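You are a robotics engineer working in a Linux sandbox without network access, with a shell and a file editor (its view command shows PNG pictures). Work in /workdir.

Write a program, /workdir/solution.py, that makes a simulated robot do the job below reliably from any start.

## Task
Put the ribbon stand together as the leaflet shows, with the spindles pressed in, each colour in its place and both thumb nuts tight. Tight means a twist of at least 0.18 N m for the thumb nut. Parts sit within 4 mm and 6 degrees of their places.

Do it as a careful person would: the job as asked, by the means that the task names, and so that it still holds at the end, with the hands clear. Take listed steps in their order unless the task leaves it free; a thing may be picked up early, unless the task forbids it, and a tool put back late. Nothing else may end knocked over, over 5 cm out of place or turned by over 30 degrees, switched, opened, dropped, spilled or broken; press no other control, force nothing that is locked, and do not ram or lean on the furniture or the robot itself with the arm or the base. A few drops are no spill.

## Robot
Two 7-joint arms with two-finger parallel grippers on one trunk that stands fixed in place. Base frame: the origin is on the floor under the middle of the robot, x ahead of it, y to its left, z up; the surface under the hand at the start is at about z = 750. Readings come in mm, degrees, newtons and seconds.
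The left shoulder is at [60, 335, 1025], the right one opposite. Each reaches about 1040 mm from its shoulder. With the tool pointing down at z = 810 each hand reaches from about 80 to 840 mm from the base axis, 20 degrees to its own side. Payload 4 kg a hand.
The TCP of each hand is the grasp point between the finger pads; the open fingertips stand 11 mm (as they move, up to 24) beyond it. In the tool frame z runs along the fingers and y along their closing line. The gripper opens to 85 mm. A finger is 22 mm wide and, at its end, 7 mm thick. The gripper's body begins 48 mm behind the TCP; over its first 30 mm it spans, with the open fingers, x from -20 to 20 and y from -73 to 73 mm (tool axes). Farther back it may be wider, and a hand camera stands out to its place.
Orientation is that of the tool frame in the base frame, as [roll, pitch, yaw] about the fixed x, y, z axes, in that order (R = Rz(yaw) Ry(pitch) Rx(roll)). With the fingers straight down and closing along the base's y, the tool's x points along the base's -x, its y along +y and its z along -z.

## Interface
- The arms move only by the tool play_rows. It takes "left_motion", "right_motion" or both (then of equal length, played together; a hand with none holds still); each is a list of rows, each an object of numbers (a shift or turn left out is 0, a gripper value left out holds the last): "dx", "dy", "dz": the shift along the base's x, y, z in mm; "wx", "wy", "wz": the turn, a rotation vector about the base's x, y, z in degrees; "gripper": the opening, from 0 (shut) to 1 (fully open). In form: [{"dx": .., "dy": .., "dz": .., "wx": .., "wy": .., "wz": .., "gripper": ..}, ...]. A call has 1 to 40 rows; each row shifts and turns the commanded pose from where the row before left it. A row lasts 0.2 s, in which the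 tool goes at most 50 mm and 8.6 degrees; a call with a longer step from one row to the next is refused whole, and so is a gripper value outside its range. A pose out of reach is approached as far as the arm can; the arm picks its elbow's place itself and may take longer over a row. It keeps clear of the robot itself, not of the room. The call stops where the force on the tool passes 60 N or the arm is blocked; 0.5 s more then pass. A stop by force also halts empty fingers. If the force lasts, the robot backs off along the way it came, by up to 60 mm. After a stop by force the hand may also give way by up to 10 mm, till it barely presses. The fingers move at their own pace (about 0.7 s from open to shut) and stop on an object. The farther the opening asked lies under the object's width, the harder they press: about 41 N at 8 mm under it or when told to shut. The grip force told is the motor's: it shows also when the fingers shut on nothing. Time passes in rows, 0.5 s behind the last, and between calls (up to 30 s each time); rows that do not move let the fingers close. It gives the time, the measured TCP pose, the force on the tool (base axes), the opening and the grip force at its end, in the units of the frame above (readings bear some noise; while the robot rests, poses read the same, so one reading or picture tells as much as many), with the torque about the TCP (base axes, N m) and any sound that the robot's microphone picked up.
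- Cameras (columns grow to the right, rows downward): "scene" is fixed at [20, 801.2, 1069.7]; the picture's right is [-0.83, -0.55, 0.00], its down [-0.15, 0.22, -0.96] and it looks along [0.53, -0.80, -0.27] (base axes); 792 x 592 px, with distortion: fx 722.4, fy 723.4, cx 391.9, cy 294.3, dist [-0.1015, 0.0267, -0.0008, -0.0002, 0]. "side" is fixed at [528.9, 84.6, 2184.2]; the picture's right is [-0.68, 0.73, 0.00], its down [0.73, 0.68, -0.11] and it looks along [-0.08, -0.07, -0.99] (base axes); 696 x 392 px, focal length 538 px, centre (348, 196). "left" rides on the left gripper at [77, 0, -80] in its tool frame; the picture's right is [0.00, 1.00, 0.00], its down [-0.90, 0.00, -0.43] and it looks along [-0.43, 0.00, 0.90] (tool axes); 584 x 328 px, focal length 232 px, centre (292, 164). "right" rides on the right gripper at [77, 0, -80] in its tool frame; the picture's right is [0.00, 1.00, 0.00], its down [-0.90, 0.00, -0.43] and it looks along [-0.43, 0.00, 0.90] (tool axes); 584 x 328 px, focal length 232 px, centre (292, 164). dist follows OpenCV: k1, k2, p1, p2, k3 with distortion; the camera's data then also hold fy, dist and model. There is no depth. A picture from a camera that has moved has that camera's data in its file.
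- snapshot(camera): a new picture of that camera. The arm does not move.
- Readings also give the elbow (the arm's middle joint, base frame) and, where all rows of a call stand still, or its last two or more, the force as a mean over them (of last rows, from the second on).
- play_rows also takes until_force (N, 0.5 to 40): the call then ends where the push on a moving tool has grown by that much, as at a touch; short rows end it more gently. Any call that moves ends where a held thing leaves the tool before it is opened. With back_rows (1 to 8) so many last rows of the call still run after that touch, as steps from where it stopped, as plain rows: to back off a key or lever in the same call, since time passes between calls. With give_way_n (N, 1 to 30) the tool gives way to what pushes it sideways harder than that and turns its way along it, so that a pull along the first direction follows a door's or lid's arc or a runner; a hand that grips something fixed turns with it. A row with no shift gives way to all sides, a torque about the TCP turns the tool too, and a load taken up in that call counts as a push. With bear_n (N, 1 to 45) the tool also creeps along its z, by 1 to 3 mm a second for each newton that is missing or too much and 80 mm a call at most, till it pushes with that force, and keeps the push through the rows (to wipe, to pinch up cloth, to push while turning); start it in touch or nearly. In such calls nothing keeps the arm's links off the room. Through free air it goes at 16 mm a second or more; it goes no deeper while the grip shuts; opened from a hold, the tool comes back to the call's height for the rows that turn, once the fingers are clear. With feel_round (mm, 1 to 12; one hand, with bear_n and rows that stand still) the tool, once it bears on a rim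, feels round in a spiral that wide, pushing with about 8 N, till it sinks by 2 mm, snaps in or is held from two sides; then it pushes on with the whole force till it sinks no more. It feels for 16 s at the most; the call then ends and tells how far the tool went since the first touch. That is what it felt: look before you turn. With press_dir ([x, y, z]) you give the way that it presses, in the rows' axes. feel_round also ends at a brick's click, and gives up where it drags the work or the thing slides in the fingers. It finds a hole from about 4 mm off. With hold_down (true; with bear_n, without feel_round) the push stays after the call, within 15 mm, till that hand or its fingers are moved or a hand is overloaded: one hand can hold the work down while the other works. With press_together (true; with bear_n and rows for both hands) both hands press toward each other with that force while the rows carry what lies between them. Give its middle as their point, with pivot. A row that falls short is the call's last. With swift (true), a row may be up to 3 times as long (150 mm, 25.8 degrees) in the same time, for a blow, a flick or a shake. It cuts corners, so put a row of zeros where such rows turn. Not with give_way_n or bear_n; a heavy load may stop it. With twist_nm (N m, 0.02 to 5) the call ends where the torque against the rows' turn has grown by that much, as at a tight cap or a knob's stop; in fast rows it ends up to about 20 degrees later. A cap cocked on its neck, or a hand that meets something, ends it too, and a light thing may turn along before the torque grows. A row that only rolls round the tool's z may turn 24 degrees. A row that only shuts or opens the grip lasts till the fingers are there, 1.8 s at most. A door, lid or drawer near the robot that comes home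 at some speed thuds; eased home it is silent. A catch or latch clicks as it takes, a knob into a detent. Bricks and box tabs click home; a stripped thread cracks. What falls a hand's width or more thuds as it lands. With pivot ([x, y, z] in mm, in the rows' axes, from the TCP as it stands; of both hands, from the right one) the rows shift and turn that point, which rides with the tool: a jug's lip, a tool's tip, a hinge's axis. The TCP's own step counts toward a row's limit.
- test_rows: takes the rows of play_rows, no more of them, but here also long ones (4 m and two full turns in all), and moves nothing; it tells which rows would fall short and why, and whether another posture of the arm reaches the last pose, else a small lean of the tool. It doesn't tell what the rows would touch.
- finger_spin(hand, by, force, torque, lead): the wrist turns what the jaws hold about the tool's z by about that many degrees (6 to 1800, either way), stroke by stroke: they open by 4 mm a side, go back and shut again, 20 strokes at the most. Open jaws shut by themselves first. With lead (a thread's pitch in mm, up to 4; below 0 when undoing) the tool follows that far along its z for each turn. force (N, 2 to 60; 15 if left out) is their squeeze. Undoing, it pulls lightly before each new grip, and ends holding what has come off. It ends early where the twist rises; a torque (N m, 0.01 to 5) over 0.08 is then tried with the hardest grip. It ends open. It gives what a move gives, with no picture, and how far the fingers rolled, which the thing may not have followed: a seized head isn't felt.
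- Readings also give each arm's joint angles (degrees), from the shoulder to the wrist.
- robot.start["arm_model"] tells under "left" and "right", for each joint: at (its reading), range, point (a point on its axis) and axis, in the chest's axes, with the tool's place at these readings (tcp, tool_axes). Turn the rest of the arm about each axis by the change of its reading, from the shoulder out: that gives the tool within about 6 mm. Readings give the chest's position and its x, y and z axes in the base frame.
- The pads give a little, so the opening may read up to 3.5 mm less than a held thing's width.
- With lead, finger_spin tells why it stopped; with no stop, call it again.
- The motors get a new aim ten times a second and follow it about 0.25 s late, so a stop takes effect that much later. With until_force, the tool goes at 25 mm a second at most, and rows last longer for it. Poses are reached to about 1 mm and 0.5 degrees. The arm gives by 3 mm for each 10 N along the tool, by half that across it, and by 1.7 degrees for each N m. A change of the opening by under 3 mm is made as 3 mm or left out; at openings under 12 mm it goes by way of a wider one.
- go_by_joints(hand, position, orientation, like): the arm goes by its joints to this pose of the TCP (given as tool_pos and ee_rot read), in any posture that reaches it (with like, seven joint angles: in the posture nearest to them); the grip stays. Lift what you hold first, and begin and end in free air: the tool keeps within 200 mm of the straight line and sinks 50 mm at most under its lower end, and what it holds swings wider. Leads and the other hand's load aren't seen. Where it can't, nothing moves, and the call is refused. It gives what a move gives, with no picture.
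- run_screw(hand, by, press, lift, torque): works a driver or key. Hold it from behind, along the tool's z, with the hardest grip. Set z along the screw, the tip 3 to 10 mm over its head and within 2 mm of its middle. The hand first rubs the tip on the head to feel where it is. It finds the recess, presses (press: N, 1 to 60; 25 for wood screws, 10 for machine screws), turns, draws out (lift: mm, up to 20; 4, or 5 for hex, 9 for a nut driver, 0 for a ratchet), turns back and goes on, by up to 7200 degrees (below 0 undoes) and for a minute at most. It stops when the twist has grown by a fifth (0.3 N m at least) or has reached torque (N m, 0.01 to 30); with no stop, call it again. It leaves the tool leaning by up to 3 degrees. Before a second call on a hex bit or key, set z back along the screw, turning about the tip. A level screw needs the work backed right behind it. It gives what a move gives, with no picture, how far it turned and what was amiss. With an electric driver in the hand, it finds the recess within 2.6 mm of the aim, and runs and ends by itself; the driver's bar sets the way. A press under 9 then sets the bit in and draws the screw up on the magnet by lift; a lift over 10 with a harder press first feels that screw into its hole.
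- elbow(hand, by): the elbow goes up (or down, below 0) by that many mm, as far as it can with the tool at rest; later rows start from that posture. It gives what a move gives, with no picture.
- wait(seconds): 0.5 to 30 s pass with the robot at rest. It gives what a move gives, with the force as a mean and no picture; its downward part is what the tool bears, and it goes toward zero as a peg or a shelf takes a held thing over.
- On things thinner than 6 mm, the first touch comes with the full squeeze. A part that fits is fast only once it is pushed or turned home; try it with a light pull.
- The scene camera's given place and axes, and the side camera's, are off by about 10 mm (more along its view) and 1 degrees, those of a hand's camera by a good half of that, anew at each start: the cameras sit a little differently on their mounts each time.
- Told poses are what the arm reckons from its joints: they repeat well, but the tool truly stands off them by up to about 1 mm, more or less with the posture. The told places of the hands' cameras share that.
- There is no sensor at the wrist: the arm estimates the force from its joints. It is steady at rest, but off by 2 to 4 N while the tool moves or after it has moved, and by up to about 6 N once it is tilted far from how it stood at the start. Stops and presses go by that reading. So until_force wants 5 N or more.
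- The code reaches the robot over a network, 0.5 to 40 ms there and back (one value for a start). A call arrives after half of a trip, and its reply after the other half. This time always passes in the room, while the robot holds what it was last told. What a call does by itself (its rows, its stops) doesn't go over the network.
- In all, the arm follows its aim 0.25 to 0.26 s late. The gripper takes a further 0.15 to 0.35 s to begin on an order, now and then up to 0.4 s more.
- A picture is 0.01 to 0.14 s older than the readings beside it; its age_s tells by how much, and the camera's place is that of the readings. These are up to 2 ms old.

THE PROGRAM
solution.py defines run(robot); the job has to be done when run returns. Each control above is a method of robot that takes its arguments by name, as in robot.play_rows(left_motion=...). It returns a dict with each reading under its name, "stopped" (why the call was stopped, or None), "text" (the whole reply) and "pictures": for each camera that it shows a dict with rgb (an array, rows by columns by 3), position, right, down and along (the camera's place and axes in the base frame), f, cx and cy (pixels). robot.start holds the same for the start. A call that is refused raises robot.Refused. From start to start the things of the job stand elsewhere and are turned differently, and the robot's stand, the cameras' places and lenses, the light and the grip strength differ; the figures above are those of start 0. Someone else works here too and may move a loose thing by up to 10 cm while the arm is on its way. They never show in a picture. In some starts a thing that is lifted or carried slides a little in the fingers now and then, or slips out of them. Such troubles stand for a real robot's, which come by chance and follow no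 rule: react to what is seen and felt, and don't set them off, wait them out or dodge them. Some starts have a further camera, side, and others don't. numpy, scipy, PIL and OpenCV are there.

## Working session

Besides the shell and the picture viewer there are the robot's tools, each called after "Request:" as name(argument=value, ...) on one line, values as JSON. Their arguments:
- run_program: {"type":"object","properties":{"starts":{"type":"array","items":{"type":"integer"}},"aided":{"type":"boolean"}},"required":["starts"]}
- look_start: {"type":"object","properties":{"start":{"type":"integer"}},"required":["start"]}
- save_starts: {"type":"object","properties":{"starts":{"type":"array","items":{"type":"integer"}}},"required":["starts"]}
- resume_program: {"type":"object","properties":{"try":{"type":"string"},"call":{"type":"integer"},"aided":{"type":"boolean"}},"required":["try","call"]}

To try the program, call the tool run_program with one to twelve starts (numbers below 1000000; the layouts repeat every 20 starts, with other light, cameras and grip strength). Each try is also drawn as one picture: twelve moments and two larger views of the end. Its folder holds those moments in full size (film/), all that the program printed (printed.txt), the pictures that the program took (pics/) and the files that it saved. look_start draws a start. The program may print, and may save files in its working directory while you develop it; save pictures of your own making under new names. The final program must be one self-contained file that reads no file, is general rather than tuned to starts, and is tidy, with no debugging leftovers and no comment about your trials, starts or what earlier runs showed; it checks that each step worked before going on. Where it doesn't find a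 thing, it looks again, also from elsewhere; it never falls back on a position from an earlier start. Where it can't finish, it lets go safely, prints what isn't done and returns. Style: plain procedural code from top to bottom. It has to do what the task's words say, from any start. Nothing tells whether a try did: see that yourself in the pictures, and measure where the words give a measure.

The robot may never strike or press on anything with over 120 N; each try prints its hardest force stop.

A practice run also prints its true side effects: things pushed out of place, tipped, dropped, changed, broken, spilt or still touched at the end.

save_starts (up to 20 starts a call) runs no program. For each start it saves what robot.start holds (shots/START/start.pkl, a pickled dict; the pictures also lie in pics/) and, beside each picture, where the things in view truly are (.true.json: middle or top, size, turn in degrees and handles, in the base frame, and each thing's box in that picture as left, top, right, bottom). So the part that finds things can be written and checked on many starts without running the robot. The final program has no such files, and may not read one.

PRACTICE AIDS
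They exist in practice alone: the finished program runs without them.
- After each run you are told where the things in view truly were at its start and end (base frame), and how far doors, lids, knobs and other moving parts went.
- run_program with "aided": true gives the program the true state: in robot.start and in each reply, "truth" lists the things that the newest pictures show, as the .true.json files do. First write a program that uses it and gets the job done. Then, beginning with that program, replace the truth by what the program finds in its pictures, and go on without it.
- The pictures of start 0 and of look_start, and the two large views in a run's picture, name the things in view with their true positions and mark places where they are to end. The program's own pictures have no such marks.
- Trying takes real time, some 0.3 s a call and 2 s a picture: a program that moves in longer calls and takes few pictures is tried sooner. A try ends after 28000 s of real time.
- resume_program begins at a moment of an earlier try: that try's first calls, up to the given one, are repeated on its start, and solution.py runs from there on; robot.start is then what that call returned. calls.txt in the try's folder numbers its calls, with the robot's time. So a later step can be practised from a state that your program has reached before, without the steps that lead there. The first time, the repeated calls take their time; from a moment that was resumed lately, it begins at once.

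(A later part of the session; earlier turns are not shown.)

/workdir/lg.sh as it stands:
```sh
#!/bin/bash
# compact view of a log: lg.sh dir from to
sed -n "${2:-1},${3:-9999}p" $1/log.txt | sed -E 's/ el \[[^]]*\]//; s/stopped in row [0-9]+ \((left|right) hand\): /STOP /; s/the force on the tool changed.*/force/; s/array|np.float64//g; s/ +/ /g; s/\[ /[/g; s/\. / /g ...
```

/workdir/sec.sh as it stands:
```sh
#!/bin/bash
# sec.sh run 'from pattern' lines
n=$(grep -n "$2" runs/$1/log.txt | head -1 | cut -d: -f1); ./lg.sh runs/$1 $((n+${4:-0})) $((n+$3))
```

Request:
run_program(starts=[61,62,64,67,72,73], aided=true)

```text
start 61: the program ran to its end; ended at 326 s after 230 calls; force stops 0; side effects: none; picture: runs/016_start61/film.png
truly, at the start (base frame, mm): ribbon stand base middle [562.0, 48.0, 818.0], turned -164.0 degrees; white ribbon spool middle [462.0, 409.0, 775.0], turned -90.0 degrees; red ribbon spool middle [375.0, -345.0, 764.0], turned -90.0 degrees; pink ribbon spool middle [380.0, 453.0, 764.0], turned -90.0 degrees; yellow ribbon spool middle [457.0, -300.0, 768.0], turned -90.0 degrees; green ribbon spool middle [380.0, 277.0, 768.0], turned -90.0 degrees; purple ribbon spool middle [374.0, -169.0, 768.0], turned -90.0 degrees; black ribbon spool middle [380.0, 365.0, 764.0], turned -90.0 degrees; orange ribbon spool middle [456.0, -212.0, 764.0], turned -90.0 degrees; blue ribbon spool middle [375.0, -257.0, 764.0], turned -90.0 degrees; brown ribbon spool middle [462.0, 321.0, 764.0], turned -90.0 degrees; ribbon guide middle [533.0, -256.0, 774.0], turned -90.0 degrees; top bar middle [375.0, 50.0, 756.0], turned -90.0 degrees; spindle middle [530.0, 455.0, 813.0], turned -90.0 degrees; spindle middle [530.0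, 400.0, 813.0], turned -90.0 degrees; spindle middle [530.0, 345.0, 813.0], turned -90.0 degrees
truly, at the end (base frame, mm): ribbon stand base middle [562.0, 48.0, 818.0], turned -164.0 degrees; white ribbon spool middle [462.0, 409.0, 775.0], turned -90.0 degrees; red ribbon spool middle [375.0, -345.0, 764.0], turned -90.0 degrees; pink ribbon spool middle [380.0, 453.0, 764.0], turned -90.0 degrees; yellow ribbon spool middle [457.0, -300.0, 768.0], turned -90.0 degrees; green ribbon spool middle [380.0, 277.0, 768.0], turned -90.0 degrees; purple ribbon spool middle [374.0, -169.0, 768.0], turned -90.0 degrees; black ribbon spool middle [380.0, 365.0, 764.0], turned -90.0 degrees; orange ribbon spool middle [456.0, -212.0, 764.0], turned -90.0 degrees; blue ribbon spool middle [375.0, -257.0, 764.0], turned -90.0 degrees; brown ribbon spool middle [462.0, 321.0, 764.0], turned -90.0 degrees; ribbon guide middle [550.0, 88.0, 791.0], turned -164.0 degrees; top bar middle [568.0, 30.0, 871.0], turned 16.0 degrees; spindle middle [530.0, 455.0, 813.0], turned -90.0 degrees; spindle middle [530.0, 400.0, 813.0], turned -90.0 degrees; spindle middle [530.0, 345.0, 813.0], turned -90.0 degrees
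guide(0, 0, 0):True/1/[-0.3  1.  -0.5] tilt 0 | guide(0, 3.5, 0):True/1/[-1.5  0.8 -0.5] tilt 0 | guide(0, -3.5, 0):True/1/[-0.1  0.9 -0.5] tilt 0 | guide(3.5, 0, 0):True/1/[-0.3  0.8 -0.5] tilt 0 | guide(0, -8, 0):True/2/[-0.2  0.8 -0.5] tilt 0 | bar(0, 0, 0):True/1/[-1.2 -1.  -0. ] tilt 0 | bar(0, 0, 0.7):True/1/[ 0.4  0.3 -0. ] tilt 0 | bar(2.2, 0, 0):True/1/[-0.2  0.5 -0. ] tilt 0 | bar(0, 2.2, 0):True/1/[-1.6  0.2 -0. ] tilt 0
clock 326.0 pictures 60

start 62: the program ran to its end; ended at 379 s after 276 calls; force stops 0; side effects: none; picture: runs/016_start62/film.png
truly, at the start (base frame, mm): ribbon stand base middle [515.0, 50.0, 818.0], turned -90.0 degrees; white ribbon spool middle [473.0, 464.0, 775.0], turned 175.0 degrees; red ribbon spool middle [379.0, -343.0, 764.0], turned -90.0 degrees; pink ribbon spool middle [380.0, 453.0, 764.0], turned -90.0 degrees; yellow ribbon spool middle [461.0, -299.0, 768.0], turned -90.0 degrees; green ribbon spool middle [380.0, 277.0, 768.0], turned -90.0 degrees; purple ribbon spool middle [379.0, -167.0, 768.0], turned -90.0 degrees; black ribbon spool middle [380.0, 365.0, 764.0], turned -90.0 degrees; orange ribbon spool middle [461.0, -211.0, 764.0], turned -90.0 degrees; blue ribbon spool middle [379.0, -255.0, 764.0], turned -90.0 degrees; brown ribbon spool middle [462.0, 321.0, 764.0], turned -90.0 degrees; ribbon guide middle [537.0, -255.0, 774.0], turned -90.0 degrees; top bar middle [364.0, 60.0, 756.0], turned -84.0 degrees; spindle middle [530.0, 455.0, 813.0], turned -90.0 degrees; spindle middle [530.0, 400.0, 813.0], turned -90.0 degrees; spindle middle [530.0, 345.0, 813.0], turned -90.0 degrees
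truly, at the end (base frame, mm): ribbon stand base middle [515.0, 50.0, 818.0], turned -90.0 degrees; white ribbon spool middle [473.0, 464.0, 775.0], turned 175.0 degrees; red ribbon spool middle [379.0, -343.0, 764.0], turned -90.0 degrees; pink ribbon spool middle [380.0, 453.0, 764.0], turned -90.0 degrees; yellow ribbon spool middle [461.0, -299.0, 768.0], turned -90.0 degrees; green ribbon spool middle [380.0, 277.0, 768.0], turned -90.0 degrees; purple ribbon spool middle [379.0, -167.0, 768.0], turned -90.0 degrees; black ribbon spool middle [380.0, 365.0, 764.0], turned -90.0 degrees; orange ribbon spool middle [461.0, -211.0, 764.0], turned -90.0 degrees; blue ribbon spool middle [379.0, -255.0, 764.0], turned -90.0 degrees; brown ribbon spool middle [462.0, 321.0, 764.0], turned -90.0 degrees; ribbon guide middle [473.0, 50.0, 791.0], turned -90.0 degrees; top bar middle [533.0, 51.0, 871.0], turned -90.0 degrees; spindle middle [530.0, 455.0, 813.0], turned -90.0 degrees; spindle middle [530.0, 400.0, 813.0], turned -90.0 degrees; spindle middle [530.0, 345.0, 813.0], turned -90.0 degrees
guide(0, 0, 0):True/1/[-1.   0.7 -0.5] tilt 0 | guide(0, 3.5, 0):True/1/[-0.9 -0.1 -0.5] tilt 0 | guide(0, -3.5, 0):True/2/[-0.9 -0.3 -0.5] tilt 0 | guide(3.5, 0, 0):True/1/[-0.7  0.7 -0.5] tilt 0 | guide(0, -8, 0):True/2/[-1.  -0.1 -0.5] tilt 0 | bar(0, 0, 0):True/1/[-0.4 -0.5 -0. ] tilt 0 | bar(0, 0, 0.7):True/1/[-0.3 -0.4 -0. ] tilt 0 | bar(2.2, 0, 0):True/2/[-0.5 -0.3 -0. ] tilt 0 | bar(0, 2.2, 0):True/1/[-0.6 -1.2 -0. ] tilt 0
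clock 378.9 pictures 73

start 64: the program ran to its end; ended at 323 s after 228 calls; force stops 0; side effects: none; picture: runs/016_start64/film.png
truly, at the start (base frame, mm): ribbon stand base middle [542.0, 127.0, 818.0], turned 1.0 degrees; white ribbon spool middle [419.0, 556.0, 775.0], turned 63.0 degrees; red ribbon spool middle [330.0, -253.0, 764.0], turned -90.0 degrees; pink ribbon spool middle [339.0, 559.0, 764.0], turned -92.0 degrees; yellow ribbon spool middle [430.0, -249.0, 768.0], turned -45.0 degrees; green ribbon spool middle [333.0, 383.0, 768.0], turned -92.0 degrees; purple ribbon spool middle [330.0, -77.0, 768.0], turned -90.0 degrees; black ribbon spool middle [336.0, 471.0, 764.0], turned -92.0 degrees; orange ribbon spool middle [412.0, -121.0, 764.0], turned -90.0 degrees; blue ribbon spool middle [330.0, -165.0, 764.0], turned -90.0 degrees; brown ribbon spool middle [416.0, 424.0, 764.0], turned -92.0 degrees; ribbon guide middle [488.0, -165.0, 774.0], turned -90.0 degrees; top bar middle [321.0, 137.0, 756.0], turned -84.0 degrees; spindle middle [489.0, 555.0, 813.0], turned -92.0 degrees; spindle middle [487.0, 500.0, 813.0], turned -92.0 degrees; spindle middle [485.0, 445.0, 813.0], turned -92.0 degrees
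truly, at the end (base frame, mm): ribbon stand base middle [542.0, 127.0, 818.0], turned 1.0 degrees; white ribbon spool middle [419.0, 556.0, 775.0], turned 63.0 degrees; red ribbon spool middle [330.0, -253.0, 764.0], turned -90.0 degrees; pink ribbon spool middle [339.0, 559.0, 764.0], turned -92.0 degrees; yellow ribbon spool middle [430.0, -249.0, 768.0], turned -45.0 degrees; green ribbon spool middle [333.0, 383.0, 768.0], turned -92.0 degrees; purple ribbon spool middle [330.0, -77.0, 768.0], turned -90.0 degrees; black ribbon spool middle [336.0, 471.0, 764.0], turned -92.0 degrees; orange ribbon spool middle [412.0, -121.0, 764.0], turned -90.0 degrees; blue ribbon spool middle [330.0, -165.0, 764.0], turned -90.0 degrees; brown ribbon spool middle [416.0, 424.0, 764.0], turned -92.0 degrees; ribbon guide middle [542.0, 85.0, 791.0], turned 1.0 degrees; top bar middle [540.0, 146.0, 871.0], turned 1.0 degrees; spindle middle [489.0, 555.0, 813.0], turned -92.0 degrees; spindle middle [487.0, 500.0, 813.0], turned -92.0 degrees; spindle middle [485.0, 445.0, 813.0], turned -92.0 degrees
guide(0, 0, 0):True/1/[-0.1 -1.5 -0.5] tilt 0 | guide(0, 3.5, 0):True/1/[-0.1 -0.5 -0.5] tilt 0 | guide(0, -3.5, 0):True/1/[ 0.9 -0.5 -0.5] tilt 0 | guide(3.5, 0, 0):True/1/[-0.1 -0.7 -0.5] tilt 0 | guide(0, -8, 0):True/2/[ 0.2 -0.4 -0.5] tilt 0 | bar(0, 0, 0):True/1/[ 0.1 -0.4 -0. ] tilt 0 | bar(0, 0, 0.7):True/1/[-0.2 -0.3 -0. ] tilt 0 | bar(2.2, 0, 0):True/1/[-1.  -1.1 -0. ] tilt 0 | bar(0, 2.2, 0):True/1/[ 0.9 -1.  -0. ] tilt 0
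clock 322.8 pictures 60

start 67: the program ran to its end; ended at 375 s after 265 calls; force stops 0; side effects: none; picture: runs/016_start67/film.png
truly, at the start (base frame, mm): ribbon stand base middle [615.0, 0.0, 818.0], turned -90.0 degrees; white ribbon spool middle [562.0, 359.0, 775.0], turned -90.0 degrees; red ribbon spool middle [472.0, -400.0, 764.0], turned -90.0 degrees; pink ribbon spool middle [480.0, 403.0, 764.0], turned -90.0 degrees; yellow ribbon spool middle [554.0, -356.0, 768.0], turned -90.0 degrees; green ribbon spool middle [480.0, 227.0, 768.0], turned -90.0 degrees; purple ribbon spool middle [473.0, -224.0, 768.0], turned -90.0 degrees; black ribbon spool middle [480.0, 315.0, 764.0], turned -90.0 degrees; orange ribbon spool middle [554.0, -268.0, 764.0], turned -90.0 degrees; blue ribbon spool middle [472.0, -312.0, 764.0], turned -90.0 degrees; brown ribbon spool middle [562.0, 271.0, 764.0], turned -90.0 degrees; ribbon guide middle [630.0, -313.0, 774.0], turned -90.0 degrees; top bar middle [483.0, -12.0, 756.0], turned -91.0 degrees; spindle middle [630.0, 405.0, 813.0], turned -90.0 degrees; spindle middle [630.0, 350.0, 813.0], turned -90.0 degrees; spindle middle [630.0, 295.0, 813.0], turned -90.0 degrees
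truly, at the end (base frame, mm): ribbon stand base middle [615.0, 0.0, 818.0], turned -90.0 degrees; white ribbon spool middle [562.0, 359.0, 775.0], turned -90.0 degrees; red ribbon spool middle [472.0, -400.0, 764.0], turned -90.0 degrees; pink ribbon spool middle [480.0, 403.0, 764.0], turned -90.0 degrees; yellow ribbon spool middle [554.0, -356.0, 768.0], turned -90.0 degrees; green ribbon spool middle [480.0, 227.0, 768.0], turned -90.0 degrees; purple ribbon spool middle [473.0, -224.0, 768.0], turned -90.0 degrees; black ribbon spool middle [480.0, 315.0, 764.0], turned -90.0 degrees; orange ribbon spool middle [554.0, -268.0, 764.0], turned -90.0 degrees; blue ribbon spool middle [472.0, -312.0, 764.0], turned -90.0 degrees; brown ribbon spool middle [562.0, 271.0, 764.0], turned -90.0 degrees; ribbon guide middle [573.0, 0.0, 791.0], turned -90.0 degrees; top bar middle [632.0, 0.0, 871.0], turned -90.0 degrees; spindle middle [630.0, 405.0, 813.0], turned -90.0 degrees; spindle middle [630.0, 350.0, 813.0], turned -90.0 degrees; spindle middle [630.0, 295.0, 813.0], turned -90.0 degrees
guide(0, 0, 0):True/1/[-0.9  1.1 -0.5] tilt 0 | guide(0, 3.5, 0):True/1/[ 0.2  1.1 -0.5] tilt 0 | guide(0, -3.5, 0):True/1/[ 0.1  1.1 -0.5] tilt 0 | guide(3.5, 0, 0):True/1/[ 0.1  1.2 -0.5] tilt 0 | guide(0, -8, 0):True/3/[ 0.1  1.2 -0.5] tilt 0 | bar(0, 0, 0):True/1/[ 0.6 -0.  -0. ] tilt 0 | bar(0, 0, 0.7):True/1/[ 0.5  1.8 -0. ] tilt 0 | bar(2.2, 0, 0):True/2/[ 0.5  0.2 -0. ] tilt 0 | bar(0, 2.2, 0):True/1/[ 1.4  1.1 -0. ] tilt 0
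clock 375.3 pictures 69

start 72: the program ran to its end; ended at 553 s after 382 calls; force stops 0; side effects: none; picture: runs/016_start72/film.png
truly, at the start (base frame, mm): ribbon stand base middle [665.0, 150.0, 818.0], turned -90.0 degrees; white ribbon spool middle [612.0, 509.0, 775.0], turned -90.0 degrees; red ribbon spool middle [525.0, -261.0, 764.0], turned -90.0 degrees; pink ribbon spool middle [530.0, 553.0, 764.0], turned -90.0 degrees; yellow ribbon spool middle [603.0, -251.0, 768.0], turned -11.0 degrees; green ribbon spool middle [530.0, 377.0, 768.0], turned -90.0 degrees; purple ribbon spool middle [525.0, -85.0, 768.0], turned -90.0 degrees; black ribbon spool middle [539.0, 481.0, 764.0], turned -87.0 degrees; orange ribbon spool middle [607.0, -129.0, 764.0], turned -90.0 degrees; blue ribbon spool middle [525.0, -173.0, 764.0], turned -90.0 degrees; brown ribbon spool middle [612.0, 421.0, 764.0], turned -90.0 degrees; ribbon guide middle [683.0, -173.0, 774.0], turned -90.0 degrees; top bar middle [519.0, 137.0, 756.0], turned -91.0 degrees; spindle middle [680.0, 555.0, 813.0], turned -90.0 degrees; spindle middle [680.0, 500.0, 813.0], turned -90.0 degrees; spindle middle [680.0, 445.0, 813.0], turned -90.0 degrees
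truly, at the end (base frame, mm): ribbon stand base middle [665.0, 150.0, 818.0], turned -90.0 degrees; white ribbon spool middle [612.0, 509.0, 775.0], turned -90.0 degrees; red ribbon spool middle [525.0, -261.0, 764.0], turned -90.0 degrees; pink ribbon spool middle [530.0, 553.0, 764.0], turned -90.0 degrees; yellow ribbon spool middle [603.0, -251.0, 768.0], turned -11.0 degrees; green ribbon spool middle [530.0, 377.0, 768.0], turned -90.0 degrees; purple ribbon spool middle [525.0, -85.0, 768.0], turned -90.0 degrees; black ribbon spool middle [539.0, 481.0, 764.0], turned -87.0 degrees; orange ribbon spool middle [607.0, -129.0, 764.0], turned -90.0 degrees; blue ribbon spool middle [525.0, -173.0, 764.0], turned -90.0 degrees; brown ribbon spool middle [612.0, 421.0, 764.0], turned -90.0 degrees; ribbon guide middle [623.0, 137.0, 798.0], turned -90.0 degrees; top bar middle [683.0, 151.0, 871.0], turned -90.0 degrees; spindle middle [680.0, 555.0, 813.0], turned -90.0 degrees; spindle middle [680.0, 500.0, 813.0], turned -90.0 degrees; spindle middle [680.0, 445.0, 813.0], turned -90.0 degrees
guide(0, 0, 0):True/1/[-0.5  0.2 -0.5] tilt 0 | guide(0, 3.5, 0):True/1/[-0.7 -1.9 -0.5] tilt 0 | guide(0, -3.5, 0):True/2/[-0.4 -1.9 -0.5] tilt 0 | guide(3.5, 0, 0):True/1/[-0.5 -2.3 -0.5] tilt 0 | guide(0, -8, 0):False/1/[  1.1 165.4 -24. ] tilt 4 | bar(0, 0, 0):True/2/[-0.9 -2.3 -0. ] tilt 0 | bar(0, 0, 0.7):True/3/[-0.9 -2.5 -0. ] tilt 0 | bar(2.2, 0, 0):True/4/[ 0.1 -2.2 -0. ] tilt 0 | bar(0, 2.2, 0):True/5/[ 0.3 -2.4 -0. ] tilt 0
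clock 553.5 pictures 104

start 73: the program ran to its end; ended at 595 s after 391 calls; force stops 0; side effects: none; picture: runs/016_start73/film.png
truly, at the start (base frame, mm): ribbon stand base middle [685.0, 37.0, 818.0], turned 168.0 degrees; white ribbon spool middle [562.0, 409.0, 775.0], turned -90.0 degrees; red ribbon spool middle [480.0, -353.0, 764.0], turned -90.0 degrees; pink ribbon spool middle [480.0, 453.0, 764.0], turned -90.0 degrees; yellow ribbon spool middle [560.0, -351.0, 768.0], turned 113.0 degrees; green ribbon spool middle [480.0, 277.0, 768.0], turned -90.0 degrees; purple ribbon spool middle [480.0, -177.0, 768.0], turned -90.0 degrees; black ribbon spool middle [480.0, 365.0, 764.0], turned -90.0 degrees; orange ribbon spool middle [562.0, -221.0, 764.0], turned -90.0 degrees; blue ribbon spool middle [480.0, -265.0, 764.0], turned -90.0 degrees; brown ribbon spool middle [562.0, 321.0, 764.0], turned -90.0 degrees; ribbon guide middle [638.0, -265.0, 774.0], turned -90.0 degrees; top bar middle [463.0, 34.0, 756.0], turned -89.0 degrees; spindle middle [630.0, 455.0, 813.0], turned -90.0 degrees; spindle middle [630.0, 400.0, 813.0], turned -90.0 degrees; spindle middle [630.0, 345.0, 813.0], turned -90.0 degrees
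truly, at the end (base frame, mm): ribbon stand base middle [685.0, 37.0, 818.0], turned 168.0 degrees; white ribbon spool middle [562.0, 409.0, 775.0], turned -90.0 degrees; red ribbon spool middle [480.0, -353.0, 764.0], turned -90.0 degrees; pink ribbon spool middle [480.0, 453.0, 764.0], turned -90.0 degrees; yellow ribbon spool middle [560.0, -351.0, 768.0], turned 113.0 degrees; green ribbon spool middle [480.0, 277.0, 768.0], turned -90.0 degrees; purple ribbon spool middle [480.0, -177.0, 768.0], turned -90.0 degrees; black ribbon spool middle [480.0, 365.0, 764.0], turned -90.0 degrees; orange ribbon spool middle [562.0, -221.0, 764.0], turned -90.0 degrees; blue ribbon spool middle [480.0, -265.0, 764.0], turned -90.0 degrees; brown ribbon spool middle [562.0, 321.0, 764.0], turned -90.0 degrees; ribbon guide middle [706.0, 74.0, 798.0], turned 168.0 degrees; top bar middle [681.0, 19.0, 871.0], turned -12.0 degrees; spindle middle [630.0, 455.0, 813.0], turned -90.0 degrees; spindle middle [630.0, 400.0, 813.0], turned -90.0 degrees; spindle middle [630.0, 345.0, 813.0], turned -90.0 degrees
guide(0, 0, 0):True/1/[-0.1  0.6 -0.5] tilt 0 | guide(0, 3.5, 0):True/1/[ 1.8  1.  -0.5] tilt 0 | guide(0, -3.5, 0):True/2/[ 2.3  0.8 -0.5] tilt 0 | guide(3.5, 0, 0):True/1/[ 0.5  0.8 -0.5] tilt 0 | guide(0, -8, 0):False/1/[ -41.7 -348.9  -24. ] tilt 4 | bar(0, 0, 0):True/1/[ 0.   0.5 -0. ] tilt 0 | bar(0, 0, 0.7):True/1/[ 0.1  0.7 -0. ] tilt 0 | bar(2.2, 0, 0):True/3/[ 0.   0.6 -0. ] tilt 0 | bar(0, 2.2, 0):True/1/[ 1.1  0.6 -0. ] tilt 0
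clock 595.5 pictures 126
```

```bash
cd /workdir; W=170 ./sec.sh 016_start62 'TRIAL guide (0, -3.5' 48 12 | grep -v " look "; echo; W=170 ./sec.sh 016_start72 'TRIAL guide (0, -8' 60 12 | grep -v " look "
```

```text
 119.0 TAKE guide held
 120.7 move r [472.6 8.2 952.5 90.2 0.1 0 ] err [-0.6 -0.1 -0 -0 0.1 0.1] F [2.1, 0.1, -1.2] o 8.0 
 121.8 move r [472.3 12.1 952.7 90.1 0.2 0.2] err [0.5 -0.1 -0.6 0.1 0 0 ] F [1.4, 0.2, -2.7] o 8.0 
 121.8 stand True [514.4 50 750 ] 0.03 q0.80 n170 vs truth [-0.6 0 0.5] tilt 0
 124.4 move r [472.6 16.1 849.7 90 0.2 0.2] err [-0.5 -0.1 0.1 0.2 0 0 ] F [1.1, -0.8, -0.5] o 8.0 
 124.4 stand True [514.2 49.7 750 ] 0.09 q0.93 n114 vs truth [-0.8 -0.3 0.5] tilt 0
 125.7 move r [472.5 15.8 841.7 90.1 0.2 0.2] err [-0.4 0.3 0.1 0.1 0 -0.1] F [0.4, 0.6, -0.7] o 8.0 
 127.0 move r [472.5 15.8 829.7 90.1 0.2 0.2] err [0.4 0.5 2.8 0.2 1.1 -0.1] F [0.5, -0.6, 4.5] o 8.0 7 
 128.8 move r [472.6 9.5 830.8 90.2 0.6 0.2] err [0.1 0.8 1.2 0 0.7 -0.1] F [0.8, 1.6, 2.7] o 8.0 8 
 128.8 INSERT True
 129.7 fingers r 16 -> 16.0 Tz 0.0 
 131.4 move r [472.6 9.5 929 90.2 0.6 0.2] err [-0.6 0 -0.1 0 -0.4 0 ] F [1.8, 0.1, -0.8] o 16.0 
 131.4 PLACE guide placed True
 133.1 move r [354.2 42.1 944 90.2 0.5 0 ] err [-0.4 0 -0.8 -0.2 -0.2 0.1] F [1.4, -0.6, 0.3] o 85.1 
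 133.1 stand True [514 50.1 750 ] 0.04 q0.91 n202 vs truth [-1 0.1 0.5] tilt 0
 135.4 move r [349.7 47.1 944 45.2 0.5 0 ] err [0.4 -0.3 -0.3 -0.3 -0.3 0.1] F [2.0, -0.6, -1.1] o 85.1 
 135.4 stand True [514.4 50.1 750 ] 0.04 q0.88 n155 vs truth [-0.6 0.1 0.5] tilt 0
 137.6 move r [350.2 53.3 944 0.2 0.5 0 ] err [1.1 -0.2 0.3 0.2 -0.4 -0.1] F [1.8, -0.4, -1.5] o 85.1 
 137.6 stand True [514.9 50.3 750 ] 0.12 q0.89 n82 vs truth [-0.1 0.3 0.5] tilt 0
 137.6 SEATED guide False loose q0.78 n17 vs truth [0.4 0 -2 ] tilt 4
 137.6 PLAN guide {'hand': 'right', 'offset': -41, 'lean': 0, 'room': 16, 'take': ([472.4, 10.3, 826.9, 90 , 0 , 0 ]), 'leave': ([473 , 9.2, 823.7, 90.1, 0 , 0 ]), 'drop'
 141.1 move r [469.2 42.3 934 90 0 0 ] err [0.1 0.1 -0.1 -0 -0 -0.1] F [1.6, 0.6, 0.9] o 44.1 
 141.1 spot guide True [472.4 52.3 776 ] q0.62 q0.62 n260 vs truth [0.4 -0.8 -2 ] tilt 4
 143.2 move r [472.3 9.5 858 89.9 0 0 ] err [0.4 0.4 0.1 0.1 -0 -0.1] F [1.1, 0.9, -0.6] o 23.9 
 143.2 spot guide True [472.2 52.5 776 ] q0.68 q0.68 n156 vs truth [0.2 -0.6 -2 ] tilt 4
 144.2 move r [472.3 9.7 852 90.1 0 0 ] err [-0.5 -0.1 0.7 -0.1 -0 -0.1] F [1.0, 0.1, -1.3] o 23.9 
 146.1 move r [472.3 9.7 826.9 90.1 0 0 ] err [-0.2 -0.1 0.2 -0.1 -0 -0.1] F [0.8, 0.2, -0.5] o 23.9 8 
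 147.4 fingers r 0 -> 8.0 Tz 0.02 
 148.7 move r [472.3 9.7 848.9 90.1 0 0 ] err [-0.4 0.1 0.2 -0.1 -0.1 -0.1] F [1.3, 0.0, -1.5] o 8.0 
 148.7 TAKE guide held

 210.7 TAKE guide held
 212.4 move l [622.8 190.6 953.1 -90.1 -0 -0 ] err [0 -0.4 0 -0.2 -0.1 -0.1] F [1.1, 1.5, -3.9] o 8.1 
 213.5 move l [622.5 180.8 953.1 -90.1 0 0 ] err [0.7 -0.1 -0.1 0.1 0.2 0.1] F [0.1, 3.3, 0.3] o 8.1 
 213.5 stand True [665.4 148.2 750 ] -0.14 q0.91 n180 vs truth [0.4 -1.8 0.5] tilt 0
 215.9 move l [623.4 177.4 850.1 -90.1 0 0 ] err [-0.2 0.5 -0.6 0.1 0.2 0.1] F [0.3, 2.8, 0.5] o 8.1 
 215.9 stand True [665 148.4 750 ] -0.08 q0.93 n116 vs truth [-0 -1.6 0.5] tilt 0
 217.3 move l [623 177.5 842.1 -90.1 0 0 ] err [-0.1 -0.2 0 0.1 0.2 -0 ] F [-2.0, 3.2, 2.0] o 8.1 
 218.6 move l [623 177.5 830.1 -90.1 0 0 ] err [0.7 -0.7 2.8 -0 0.7 0.2] F [-2.6, 2.8, 3.5] o 8.1 7 
 220.3 move l [623.3 183.7 831.2 -90.1 0.3 0.1] err [-0.1 -6.3 0.5 -0.3 0.5 0.2] F [-1.0, -5.0, 1.9] o 8.1 8 
 220.3 INSERT True
 221.8 fingers l 16 -> 15.9 Tz 0.11 
 223.5 move l [623.2 177.4 929 -90.4 0.8 0.3] err [-0.2 6.2 -1.4 0 -0.8 -0.5] F [-0.1, 2.0, 0.6] o 15.9 
 223.5 PLACE guide placed True
 225.0 move l [510.7 155.5 944 -90.4 0 0 ] err [0.1 0.4 -0.5 0.5 -0.1 0 ] F [0.2, 3.5, 1.5] o 85.1 
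 225.0 stand True [664.8 148.1 750 ] -0.11 q0.87 n203 vs truth [-0.2 -1.9 0.5] tilt 0
 227.2 move l [504.9 155 944 -45.4 0 0 ] err [0.1 -0.2 0 0.3 -0 -0 ] F [-1.6, 2.8, -2.0] o 85.1 
 227.2 stand True [665.3 148.3 750 ] -0.05 q0.84 n158 vs truth [0.3 -1.7 0.5] tilt 0
 229.5 move l [501.7 150.9 944 -0.4 0 0 ] err [-0.2 -0.1 0.2 -0.2 0.1 0.1] F [1.7, 2.5, 1.0] o 85.1 
 229.5 stand True [665.6 148.6 750 ] -0.06 q0.90 n90 vs truth [0.6 -1.4 0.5] tilt 0
 229.5 SEATED guide False loose q0.80 n51 vs truth [0.6 11.7 1.5] tilt 4
 229.5 PLAN guide {'hand': 'left', 'offset': -41, 'lean': 0, 'room': 16, 'take': ([623.6, 190 , 831.8, -90.1, 0 , 0 ]), 'leave': ([623.6, 189.7, 823.7, -90.1, 0 , 0 ]), '
 232.9 move l [625.9 161.1 934 -90.1 0 0 ] err [0.8 0.8 -0.3 0.1 -0.1 0.1] F [-1.3, 1.1, 0.7] o 44.0 
 232.9 spot guide True [623.5 148.9 779.5] q0.55 q0.55 n277 vs truth [0.5 12.3 1.5] tilt 4
 235.0 move l [623.8 190.6 861.5 -90.4 0 0 ] err [0.6 1 -0.3 -0.1 0.1 0.1] F [-1.0, 1.6, 2.4] o 23.7 
 235.0 spot guide False [623.5 148.9 779.5] q0.55 q0.17 n232 vs truth [0.5 12.3 1.5] tilt 4
 235.0 TAKE guide lost
 237.9 move l [624 191 927 -90.4 0 0 ] err [0.3 -0 0.9 -0.1 0.1 0.2] F [-0.7, 3.7, 0.1] o 24.1 
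 239.4 move l [511.3 155.7 944 -90.4 0 0 ] err [0.2 -0.4 -0.3 0 0.2 -0.1] F [0.9, 3.0, 0.0] o 85.1 
 239.4 stand True [664.5 148.4 750 ] -0.11 q0.90 n197 vs truth [-0.5 -1.6 0.5] tilt 0
 241.7 move l [504.6 155.3 944 -45.4 0 0 ] err [0.4 -0.1 0.5 -0.3 -0 -0.2] F [-0.4, 3.6, 0.3] o 85.1 
 241.7 stand True [665.1 147.9 750 ] -0.15 q0.84 n159 vs truth [0.1 -2.1 0.5] tilt 0
 243.9 move l [501.4 150.8 944 -0.4 0 0 ] err [0 0.5 0.2 0.3 0.1 0.1] F [-0.8, 0.9, 0.2] o 85.1 
 243.9 stand True [665.4 148.8 750 ] -0.09 q0.89 n90 vs truth [0.4 -1.2 0.5] tilt 0
 243.9 SEATED guide False loose q0.77 n50 vs truth [0.3 9.7 1.7] tilt 4
 243.9 PLAN guide {'hand': 'left', 'offset': 41, 'lean': 0, 'room': 16, 'take': ([623.3, 106 , 833.8, -90.1, 0 , 0 ]), 'leave': ([623.3, 107.8, 823.7, -90.1, 0 , 0 ]), 'd
 247.3 move l [625.7 159.1 934 -90.1 0 0 ] err [0.2 0.9 0.8 0.2 -0 0 ] F [-1.1, 1.2, 0.5] o 44.4 
 247.3 spot guide True [623.3 143.9 779.7] q0.58 q0.58 n240 vs truth [0.3 7.3 1.7] tilt 4
 249.7 move l [623 103.6 861.7 -90.4 0 0 ] err [0.5 0.6 -0 0.1 0.1 0 ] F [-0.6, -0.3, 2.2] o 24.4 
```

```bash
cd /workdir && W=170 ./sec.sh 016_start72 'TRIAL bar (0, 0, 0)' 150 12 | grep -v " look " | grep -v "move l .* 9[2-9][0-9][. ].* err" | head -90
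```

```text
 329.1 TAKE bar held
 333.5 inhand bar True shift [-0.1 0.1 0 ] tilt 0.2 q0.80 n68 vs truth [-0.7 -1.5 -0.2] tilt 0
 333.5 stand True [665.9 149.2 750 ] -0.74 q0.51 n116 vs truth [0.9 -0.8 0.5] tilt 0
 334.6 inhand bar True shift [0 0 -0.] tilt 0.2 q0.80 n63 vs truth [-0.6 -2 -0.5] tilt 0
 334.6 stand True [666.8 149.3 750 ] -1.52 q0.55 n99 vs truth [1.8 -0.7 0.5] tilt 0
 336.0 move l [684.9 149.1 918.8 -91.2 -0 -0.1] err [-0.3 -0.2 -0.1 0 -0.1 0.2] F [-0.4, 2.6, 1.7] o 28.1 
 337.7 move l [684.9 149.1 892.3 -91.2 -0 -0.1] err [-0 -0.7 11.7 0 0 0.2] F [-1.8, 3.4, 0.8] o 28.1 7 STOP force
 338.6 move l [684.9 148.4 907 -91.2 0 0.1] err [0.2 0 -0.2 0 0.2 -0.4] F [-1.2, 1.0, -2.2] o 28.1 
 340.3 move l [684.9 149.1 900 -91.2 -0 -0.1] err [0.1 -0.7 3.9 0 0.1 -0.1] F [-0.6, 1.2, 0.7] o 28.1 7 STOP force
 344.8 bear l 7 {'turns': [0.25, 0.25, 0.25, 0.25, 0.25, -0.25, -0.25, -0.25, -0.25, -0.25, -0.25, -0.25, -0.25, -0.25, -0.25, 0.25, 0.25, 0.25, 0.25, 0.25]} None [685.9 
 344.8 INSERT False
 345.9 PLACE bar held True
 347.6 inhand bar True shift [-0.5 0 -0.3] tilt 3.7 q0.75 n62 vs truth [-0 -1.6 -0.2] tilt 5
 347.6 stand True [666.5 149.6 750 ] -1.16 q0.50 n116 vs truth [1.5 -0.4 0.5] tilt 0
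 349.0 inhand bar True shift [-0.4 -0 -0 ] tilt 0.3 q0.71 n53 vs truth [-0.4 -1.5 -0.1] tilt 2
 349.0 stand True [666 149.7 750 ] -0.53 q0.50 n116 vs truth [1 -0.3 0.5] tilt 0
 350.4 move l [684.2 150.7 918.4 -90.5 3.7 -0.1] err [-0 0.3 -0.1 -0.1 -0 -0.4] F [0.6, 1.6, 0.3] o 28.1 
 352.1 move l [684.2 150.7 891.9 -90.5 3.7 -0.1] err [-0.5 -1.2 11.9 -0.2 -0.2 0.1] F [0.3, 1.4, 2.3] o 28.1 7 STOP force
 353.0 move l [683.7 149.5 906.8 -90.7 3.5 0 ] err [-0.2 0.4 -1.2 0.2 0.3 0 ] F [-0.2, -1.1, -1.8] o 28.1 
 354.5 move l [684.2 150.7 899.8 -90.5 3.7 -0.1] err [-0.3 -0.5 4.2 -0.1 -0 0.3] F [-0.4, -1.8, 3.9] o 28.1 7 
 359.0 bear l 7 {'turns': [0.25, 0.25, 0.25, 0.25, 0.25, -0.25, -0.25, -0.25, -0.25, -0.25, -0.25, -0.25, -0.25, -0.25, -0.25, 0.25, 0.25, 0.25, 0.25, 0.25]} None [684 15
 359.0 INSERT True
 360.6 fingers l 36 -> 36.3 Tz 0.07 
 361.7 PLACE bar placed True
 363.0 stand True [665.1 148.7 750 ] -0.04 q0.78 n175 vs truth [0.1 -1.3 0.5] tilt 0
 363.0 SEATED bar True placed q0.79 n133 vs truth [-0.9 -2.3 -0 ] tilt 0
 363.0 TRIAL bar (0, 0, 0.7)
 363.0 PLAN bar {'hand': 'left', 'offset': 0, 'lean': 0, 'room': 16, 'take': ([683.1, 148.7, 892.6, -90 , 0 , 0 ]), 'leave': ([683.1, 148.7, 892.6, -90 , 0 , 0 ]), 'drop'
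 364.4 spot bar True [684 149.3 865 ] q0.69 q0.69 n150 vs truth [-0 -1.7 -0 ] tilt 0
 365.9 move l [684 149.3 919 -90.1 0 0 ] err [0.3 -0.1 -0.1 0.3 -0 0.1] F [-1.8, 2.1, -1.2] o 44.0 
 365.9 spot bar True [683.7 149.3 865 ] q0.68 q0.68 n161 vs truth [-0.3 -1.7 -0 ] tilt 0
 366.9 move l [683.7 149.3 913 -90.2 0 0 ] err [-0 0.6 0.2 -0.2 -0 0.1] F [0.1, 1.1, -0.8] o 44.0 
 368.6 move l [683.7 149.3 892.6 -90.2 0 0 ] err [-0.2 0.1 -0.4 -0.1 -0 0.1] F [0.3, 1.5, 1.2] o 44.0 8 
 370.4 fingers l 0 -> 28.1 Tz 0.17 
 371.7 move l [683.7 149.3 914.6 -90.2 0 0 ] err [-0.5 -0.1 0.4 -0.2 -0 0.1] F [-2.1, 3.2, -3.1] o 28.1 
 371.7 TAKE bar held
 374.3 inhand bar True shift [0.2 0.2 -0 ] tilt 0.0 q0.80 n54 vs truth [-0.5 -1.7 0.6] tilt 0
 374.3 stand True [665.9 149.3 750 ] -1.13 q0.42 n92 vs truth [0.9 -0.7 0.5] tilt 0
 375.7 inhand bar True shift [-0 -0 0.] tilt 0.0 q0.78 n67 vs truth [0.3 -2.1 0.2] tilt 0
 375.7 stand True [667.3 149.1 750 ] -1.62 q0.57 n92 vs truth [2.3 -0.9 0.5] tilt 0
 377.1 move l [685.4 148.7 918.3 -91 0 0.1] err [-0.3 0.6 -0.4 0.2 -0 0 ] F [-0.4, 2.0, -0.8] o 28.1 
 378.8 move l [685.4 148.7 891.8 -91 0 0.1] err [0 -0.5 11.8 0.2 -0.3 0 ] F [-0.4, 0.9, 1.2] o 28.1 7 STOP force
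 379.7 move l [685.4 148.2 906.6 -90.8 -0.3 0.1] err [0.4 0.3 -0.4 -0.2 0.3 -0.1] F [-0.5, 0.0, -1.8] o 28.1 
 381.2 move l [685.4 148.7 899.6 -91 0 0.1] err [0.3 -0.5 4.2 0.1 -0.1 0 ] F [0.7, -0.7, 1.1] o 28.1 7 STOP force
 385.8 bear l 7 {'turns': [0.25, 0.25, 0.25, 0.25, 0.25, -0.25, -0.25, -0.25, -0.25, -0.25, -0.25, -0.25, -0.25, -0.25, -0.25, 0.25, 0.25, 0.25, 0.25, 0.25]} None [686.3 
 385.8 INSERT False
 386.9 PLACE bar held True
 388.6 inhand bar True shift [-0.7 0 -0 ] tilt 0.2 q0.70 n54 vs truth [-0.5 -1.5 -0.4] tilt 4
 388.6 stand True [667.3 149.1 750 ] -1.58 q0.56 n103 vs truth [2.3 -0.9 0.5] tilt 0
 390.0 inhand bar True shift [0.3 -0 -0.2] tilt 3.2 q0.71 n70 vs truth [-0.1 -1.7 0.4] tilt 5
 390.0 stand True [666.5 149.1 750 ] -1.35 q0.55 n117 vs truth [1.5 -0.9 0.5] tilt 0
 391.4 move l [684.7 149.9 918 -91.2 3 0.1] err [0.2 0.1 0.3 0.2 -0.1 0.2] F [-0.6, 3.6, -1.5] o 28.1 
 393.1 move l [684.7 149.9 891.5 -91.2 3 0.1] err [0 -0.6 12.1 0.2 -0.4 0.3] F [-0.2, 1.6, 2.4] o 28.1 7 STOP force
 394.0 move l [684.7 149.3 906.6 -91 2.6 0.4] err [0.3 0.3 0.1 -0.3 0.5 -0.3] F [-0.7, 1.1, -1.6] o 28.1 
 395.4 move l [684.7 149.9 899.6 -91.2 3 0.1] err [-0.2 -0.7 4.1 -0 -0.2 0.2] F [-0.5, 0.2, 0.2] o 28.1 7 STOP force
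 399.9 bear l 7 {'turns': [0.25, 0.25, 0.25, 0.25, 0.25, -0.25, -0.25, -0.25, -0.25, -0.25, -0.25, -0.25, -0.25, -0.25, -0.25, 0.25, 0.25, 0.25, 0.25, 0.25]} None [685.4 
 399.9 INSERT False
 401.0 PLACE bar held True
 402.8 inhand bar True shift [-0.5 -0.1 -0 ] tilt 0.2 q0.61 n62 vs truth [0.1 -1.2 -0 ] tilt 5
 402.8 stand True [665.8 149.8 750 ] -0.52 q0.45 n109 vs truth [0.8 -0.2 0.5] tilt 0
 403.8 inhand bar True shift [-0.3 0.1 -0 ] tilt 0.2 q0.71 n39 vs truth [-0.9 -1 -0.3] tilt 5
 403.8 stand True [664.8 150.3 750 ] -0.04 q0.51 n106 vs truth [-0.2 0.3 0.5] tilt 0
 405.2 move l [682.9 150.6 918 -89.9 3 0.1] err [-0.9 -1.1 -0.3 -0.1 0.2 -0.1] F [-1.8, -0.7, 1.6] o 28.1 
 407.1 move l [682.9 150.6 891.5 -89.9 3 0.1] err [0.5 -0.1 1.2 0.2 0.3 0.2] F [-0.3, -0.2, 2.7] o 28.1 7 
 407.1 INSERT True
 408.2 fingers l 36 -> 36.3 Tz 0.03 
 409.3 PLACE bar placed True
 410.6 stand True [665.1 148.5 750 ] -0.1 q0.82 n168 vs truth [0.1 -1.5 0.5] tilt 0
 410.6 SEATED bar True placed q0.92 n131 vs truth [-0.9 -2.5 -0 ] tilt 0
 410.6 TRIAL bar (2.2, 0, 0)
 410.6 PLAN bar {'hand': 'left', 'offset': 0, 'lean': 0, 'room': 16, 'take': ([683.1, 148.5, 892.6, -90.1, 0 , 0 ]), 'leave': ([683.1, 148.5, 892.6, -90.1, 0 , 0 ]), 'dro
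 412.0 spot bar True [683.2 149.3 865 ] q0.62 q0.62 n156 vs truth [-0.8 -1.7 -0 ] tilt 0
 413.6 move l [683.2 149.3 919 -90.1 0 0 ] err [-0.1 0.6 -0.3 0 -0 0 ] F [0.6, 2.0, 0.6] o 44.4 
 413.6 spot bar True [683.2 149.6 865 ] q0.66 q0.66 n160 vs truth [-0.8 -1.4 -0 ] tilt 0
 414.5 move l [683.2 149.6 913 -90.1 0 0 ] err [0.1 0.2 -0.1 -0 -0 0 ] F [0.4, 1.6, 0.1] o 44.4 
 416.2 move l [683.2 149.6 892.6 -90.1 0 0 ] err [0.2 0.3 -0.8 -0 -0 0 ] F [0.6, 2.2, 2.0] o 44.4 8 
 418.0 fingers l 0 -> 28.1 Tz 0.09 
 419.3 move l [683.2 149.6 914.6 -90.1 0 0 ] err [0.1 -0.4 0.1 -0 -0 -0.1] F [-0.9, 3.0, -0.8] o 28.1 
 419.3 TAKE bar held
 421.9 inhand bar True shift [0.4 0.1 -0 ] tilt 0.1 q0.81 n66 vs truth [0.2 -1.7 0.3] tilt 1
 421.9 stand True [667.1 149.3 750 ] -1.72 q0.54 n86 vs truth [2.1 -0.7 0.5] tilt 0
 423.3 inhand bar True shift [-0 -0 0.] tilt 0.1 q0.82 n58 vs truth [0.1 -1.9 0 ] tilt 1
 423.3 stand True [667.2 149.3 750 ] -1.77 q0.53 n68 vs truth [2.2 -0.7 0.5] tilt 0
 424.7 move l [687.5 149.2 918.1 -91.8 -0 -0 ] err [0.4 -0.4 0.6 0.2 0 0 ] F [-1.1, 1.6, 0.1] o 28.1 
 426.4 move l [687.5 149.2 891.6 -91.8 -0 -0 ] err [-0.1 -0.7 11.5 0.2 -0.4 0 ] F [0.5, 1.5, 3.1] o 28.1 7 STOP force
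 427.3 move l [687.4 148.5 906.1 -91.6 -0.4 -0 ] err [0.5 0.4 -0.1 -0.6 0.4 0.2] F [-0.6, 0.0, -0.4] o 28.1 
 428.8 move l [687.5 149.2 899.1 -91.8 -0 -0 ] err [0.3 -0.5 4.1 -0.3 -0.2 0.5] F [1.0, -2.4, 4.9] o 28.1 7 
 433.3 bear l 7 {'turns': [0.25, 0.25, 0.25, 0.25, 0.25, -0.25, -0.25, -0.25, -0.25, -0.25, -0.25, -0.25, -0.25, -0.25, -0.25, 0.25, 0.25, 0.25, 0.25, 0.25]} None [687.9 
 433.3 INSERT False
 434.4 PLACE bar held True
```

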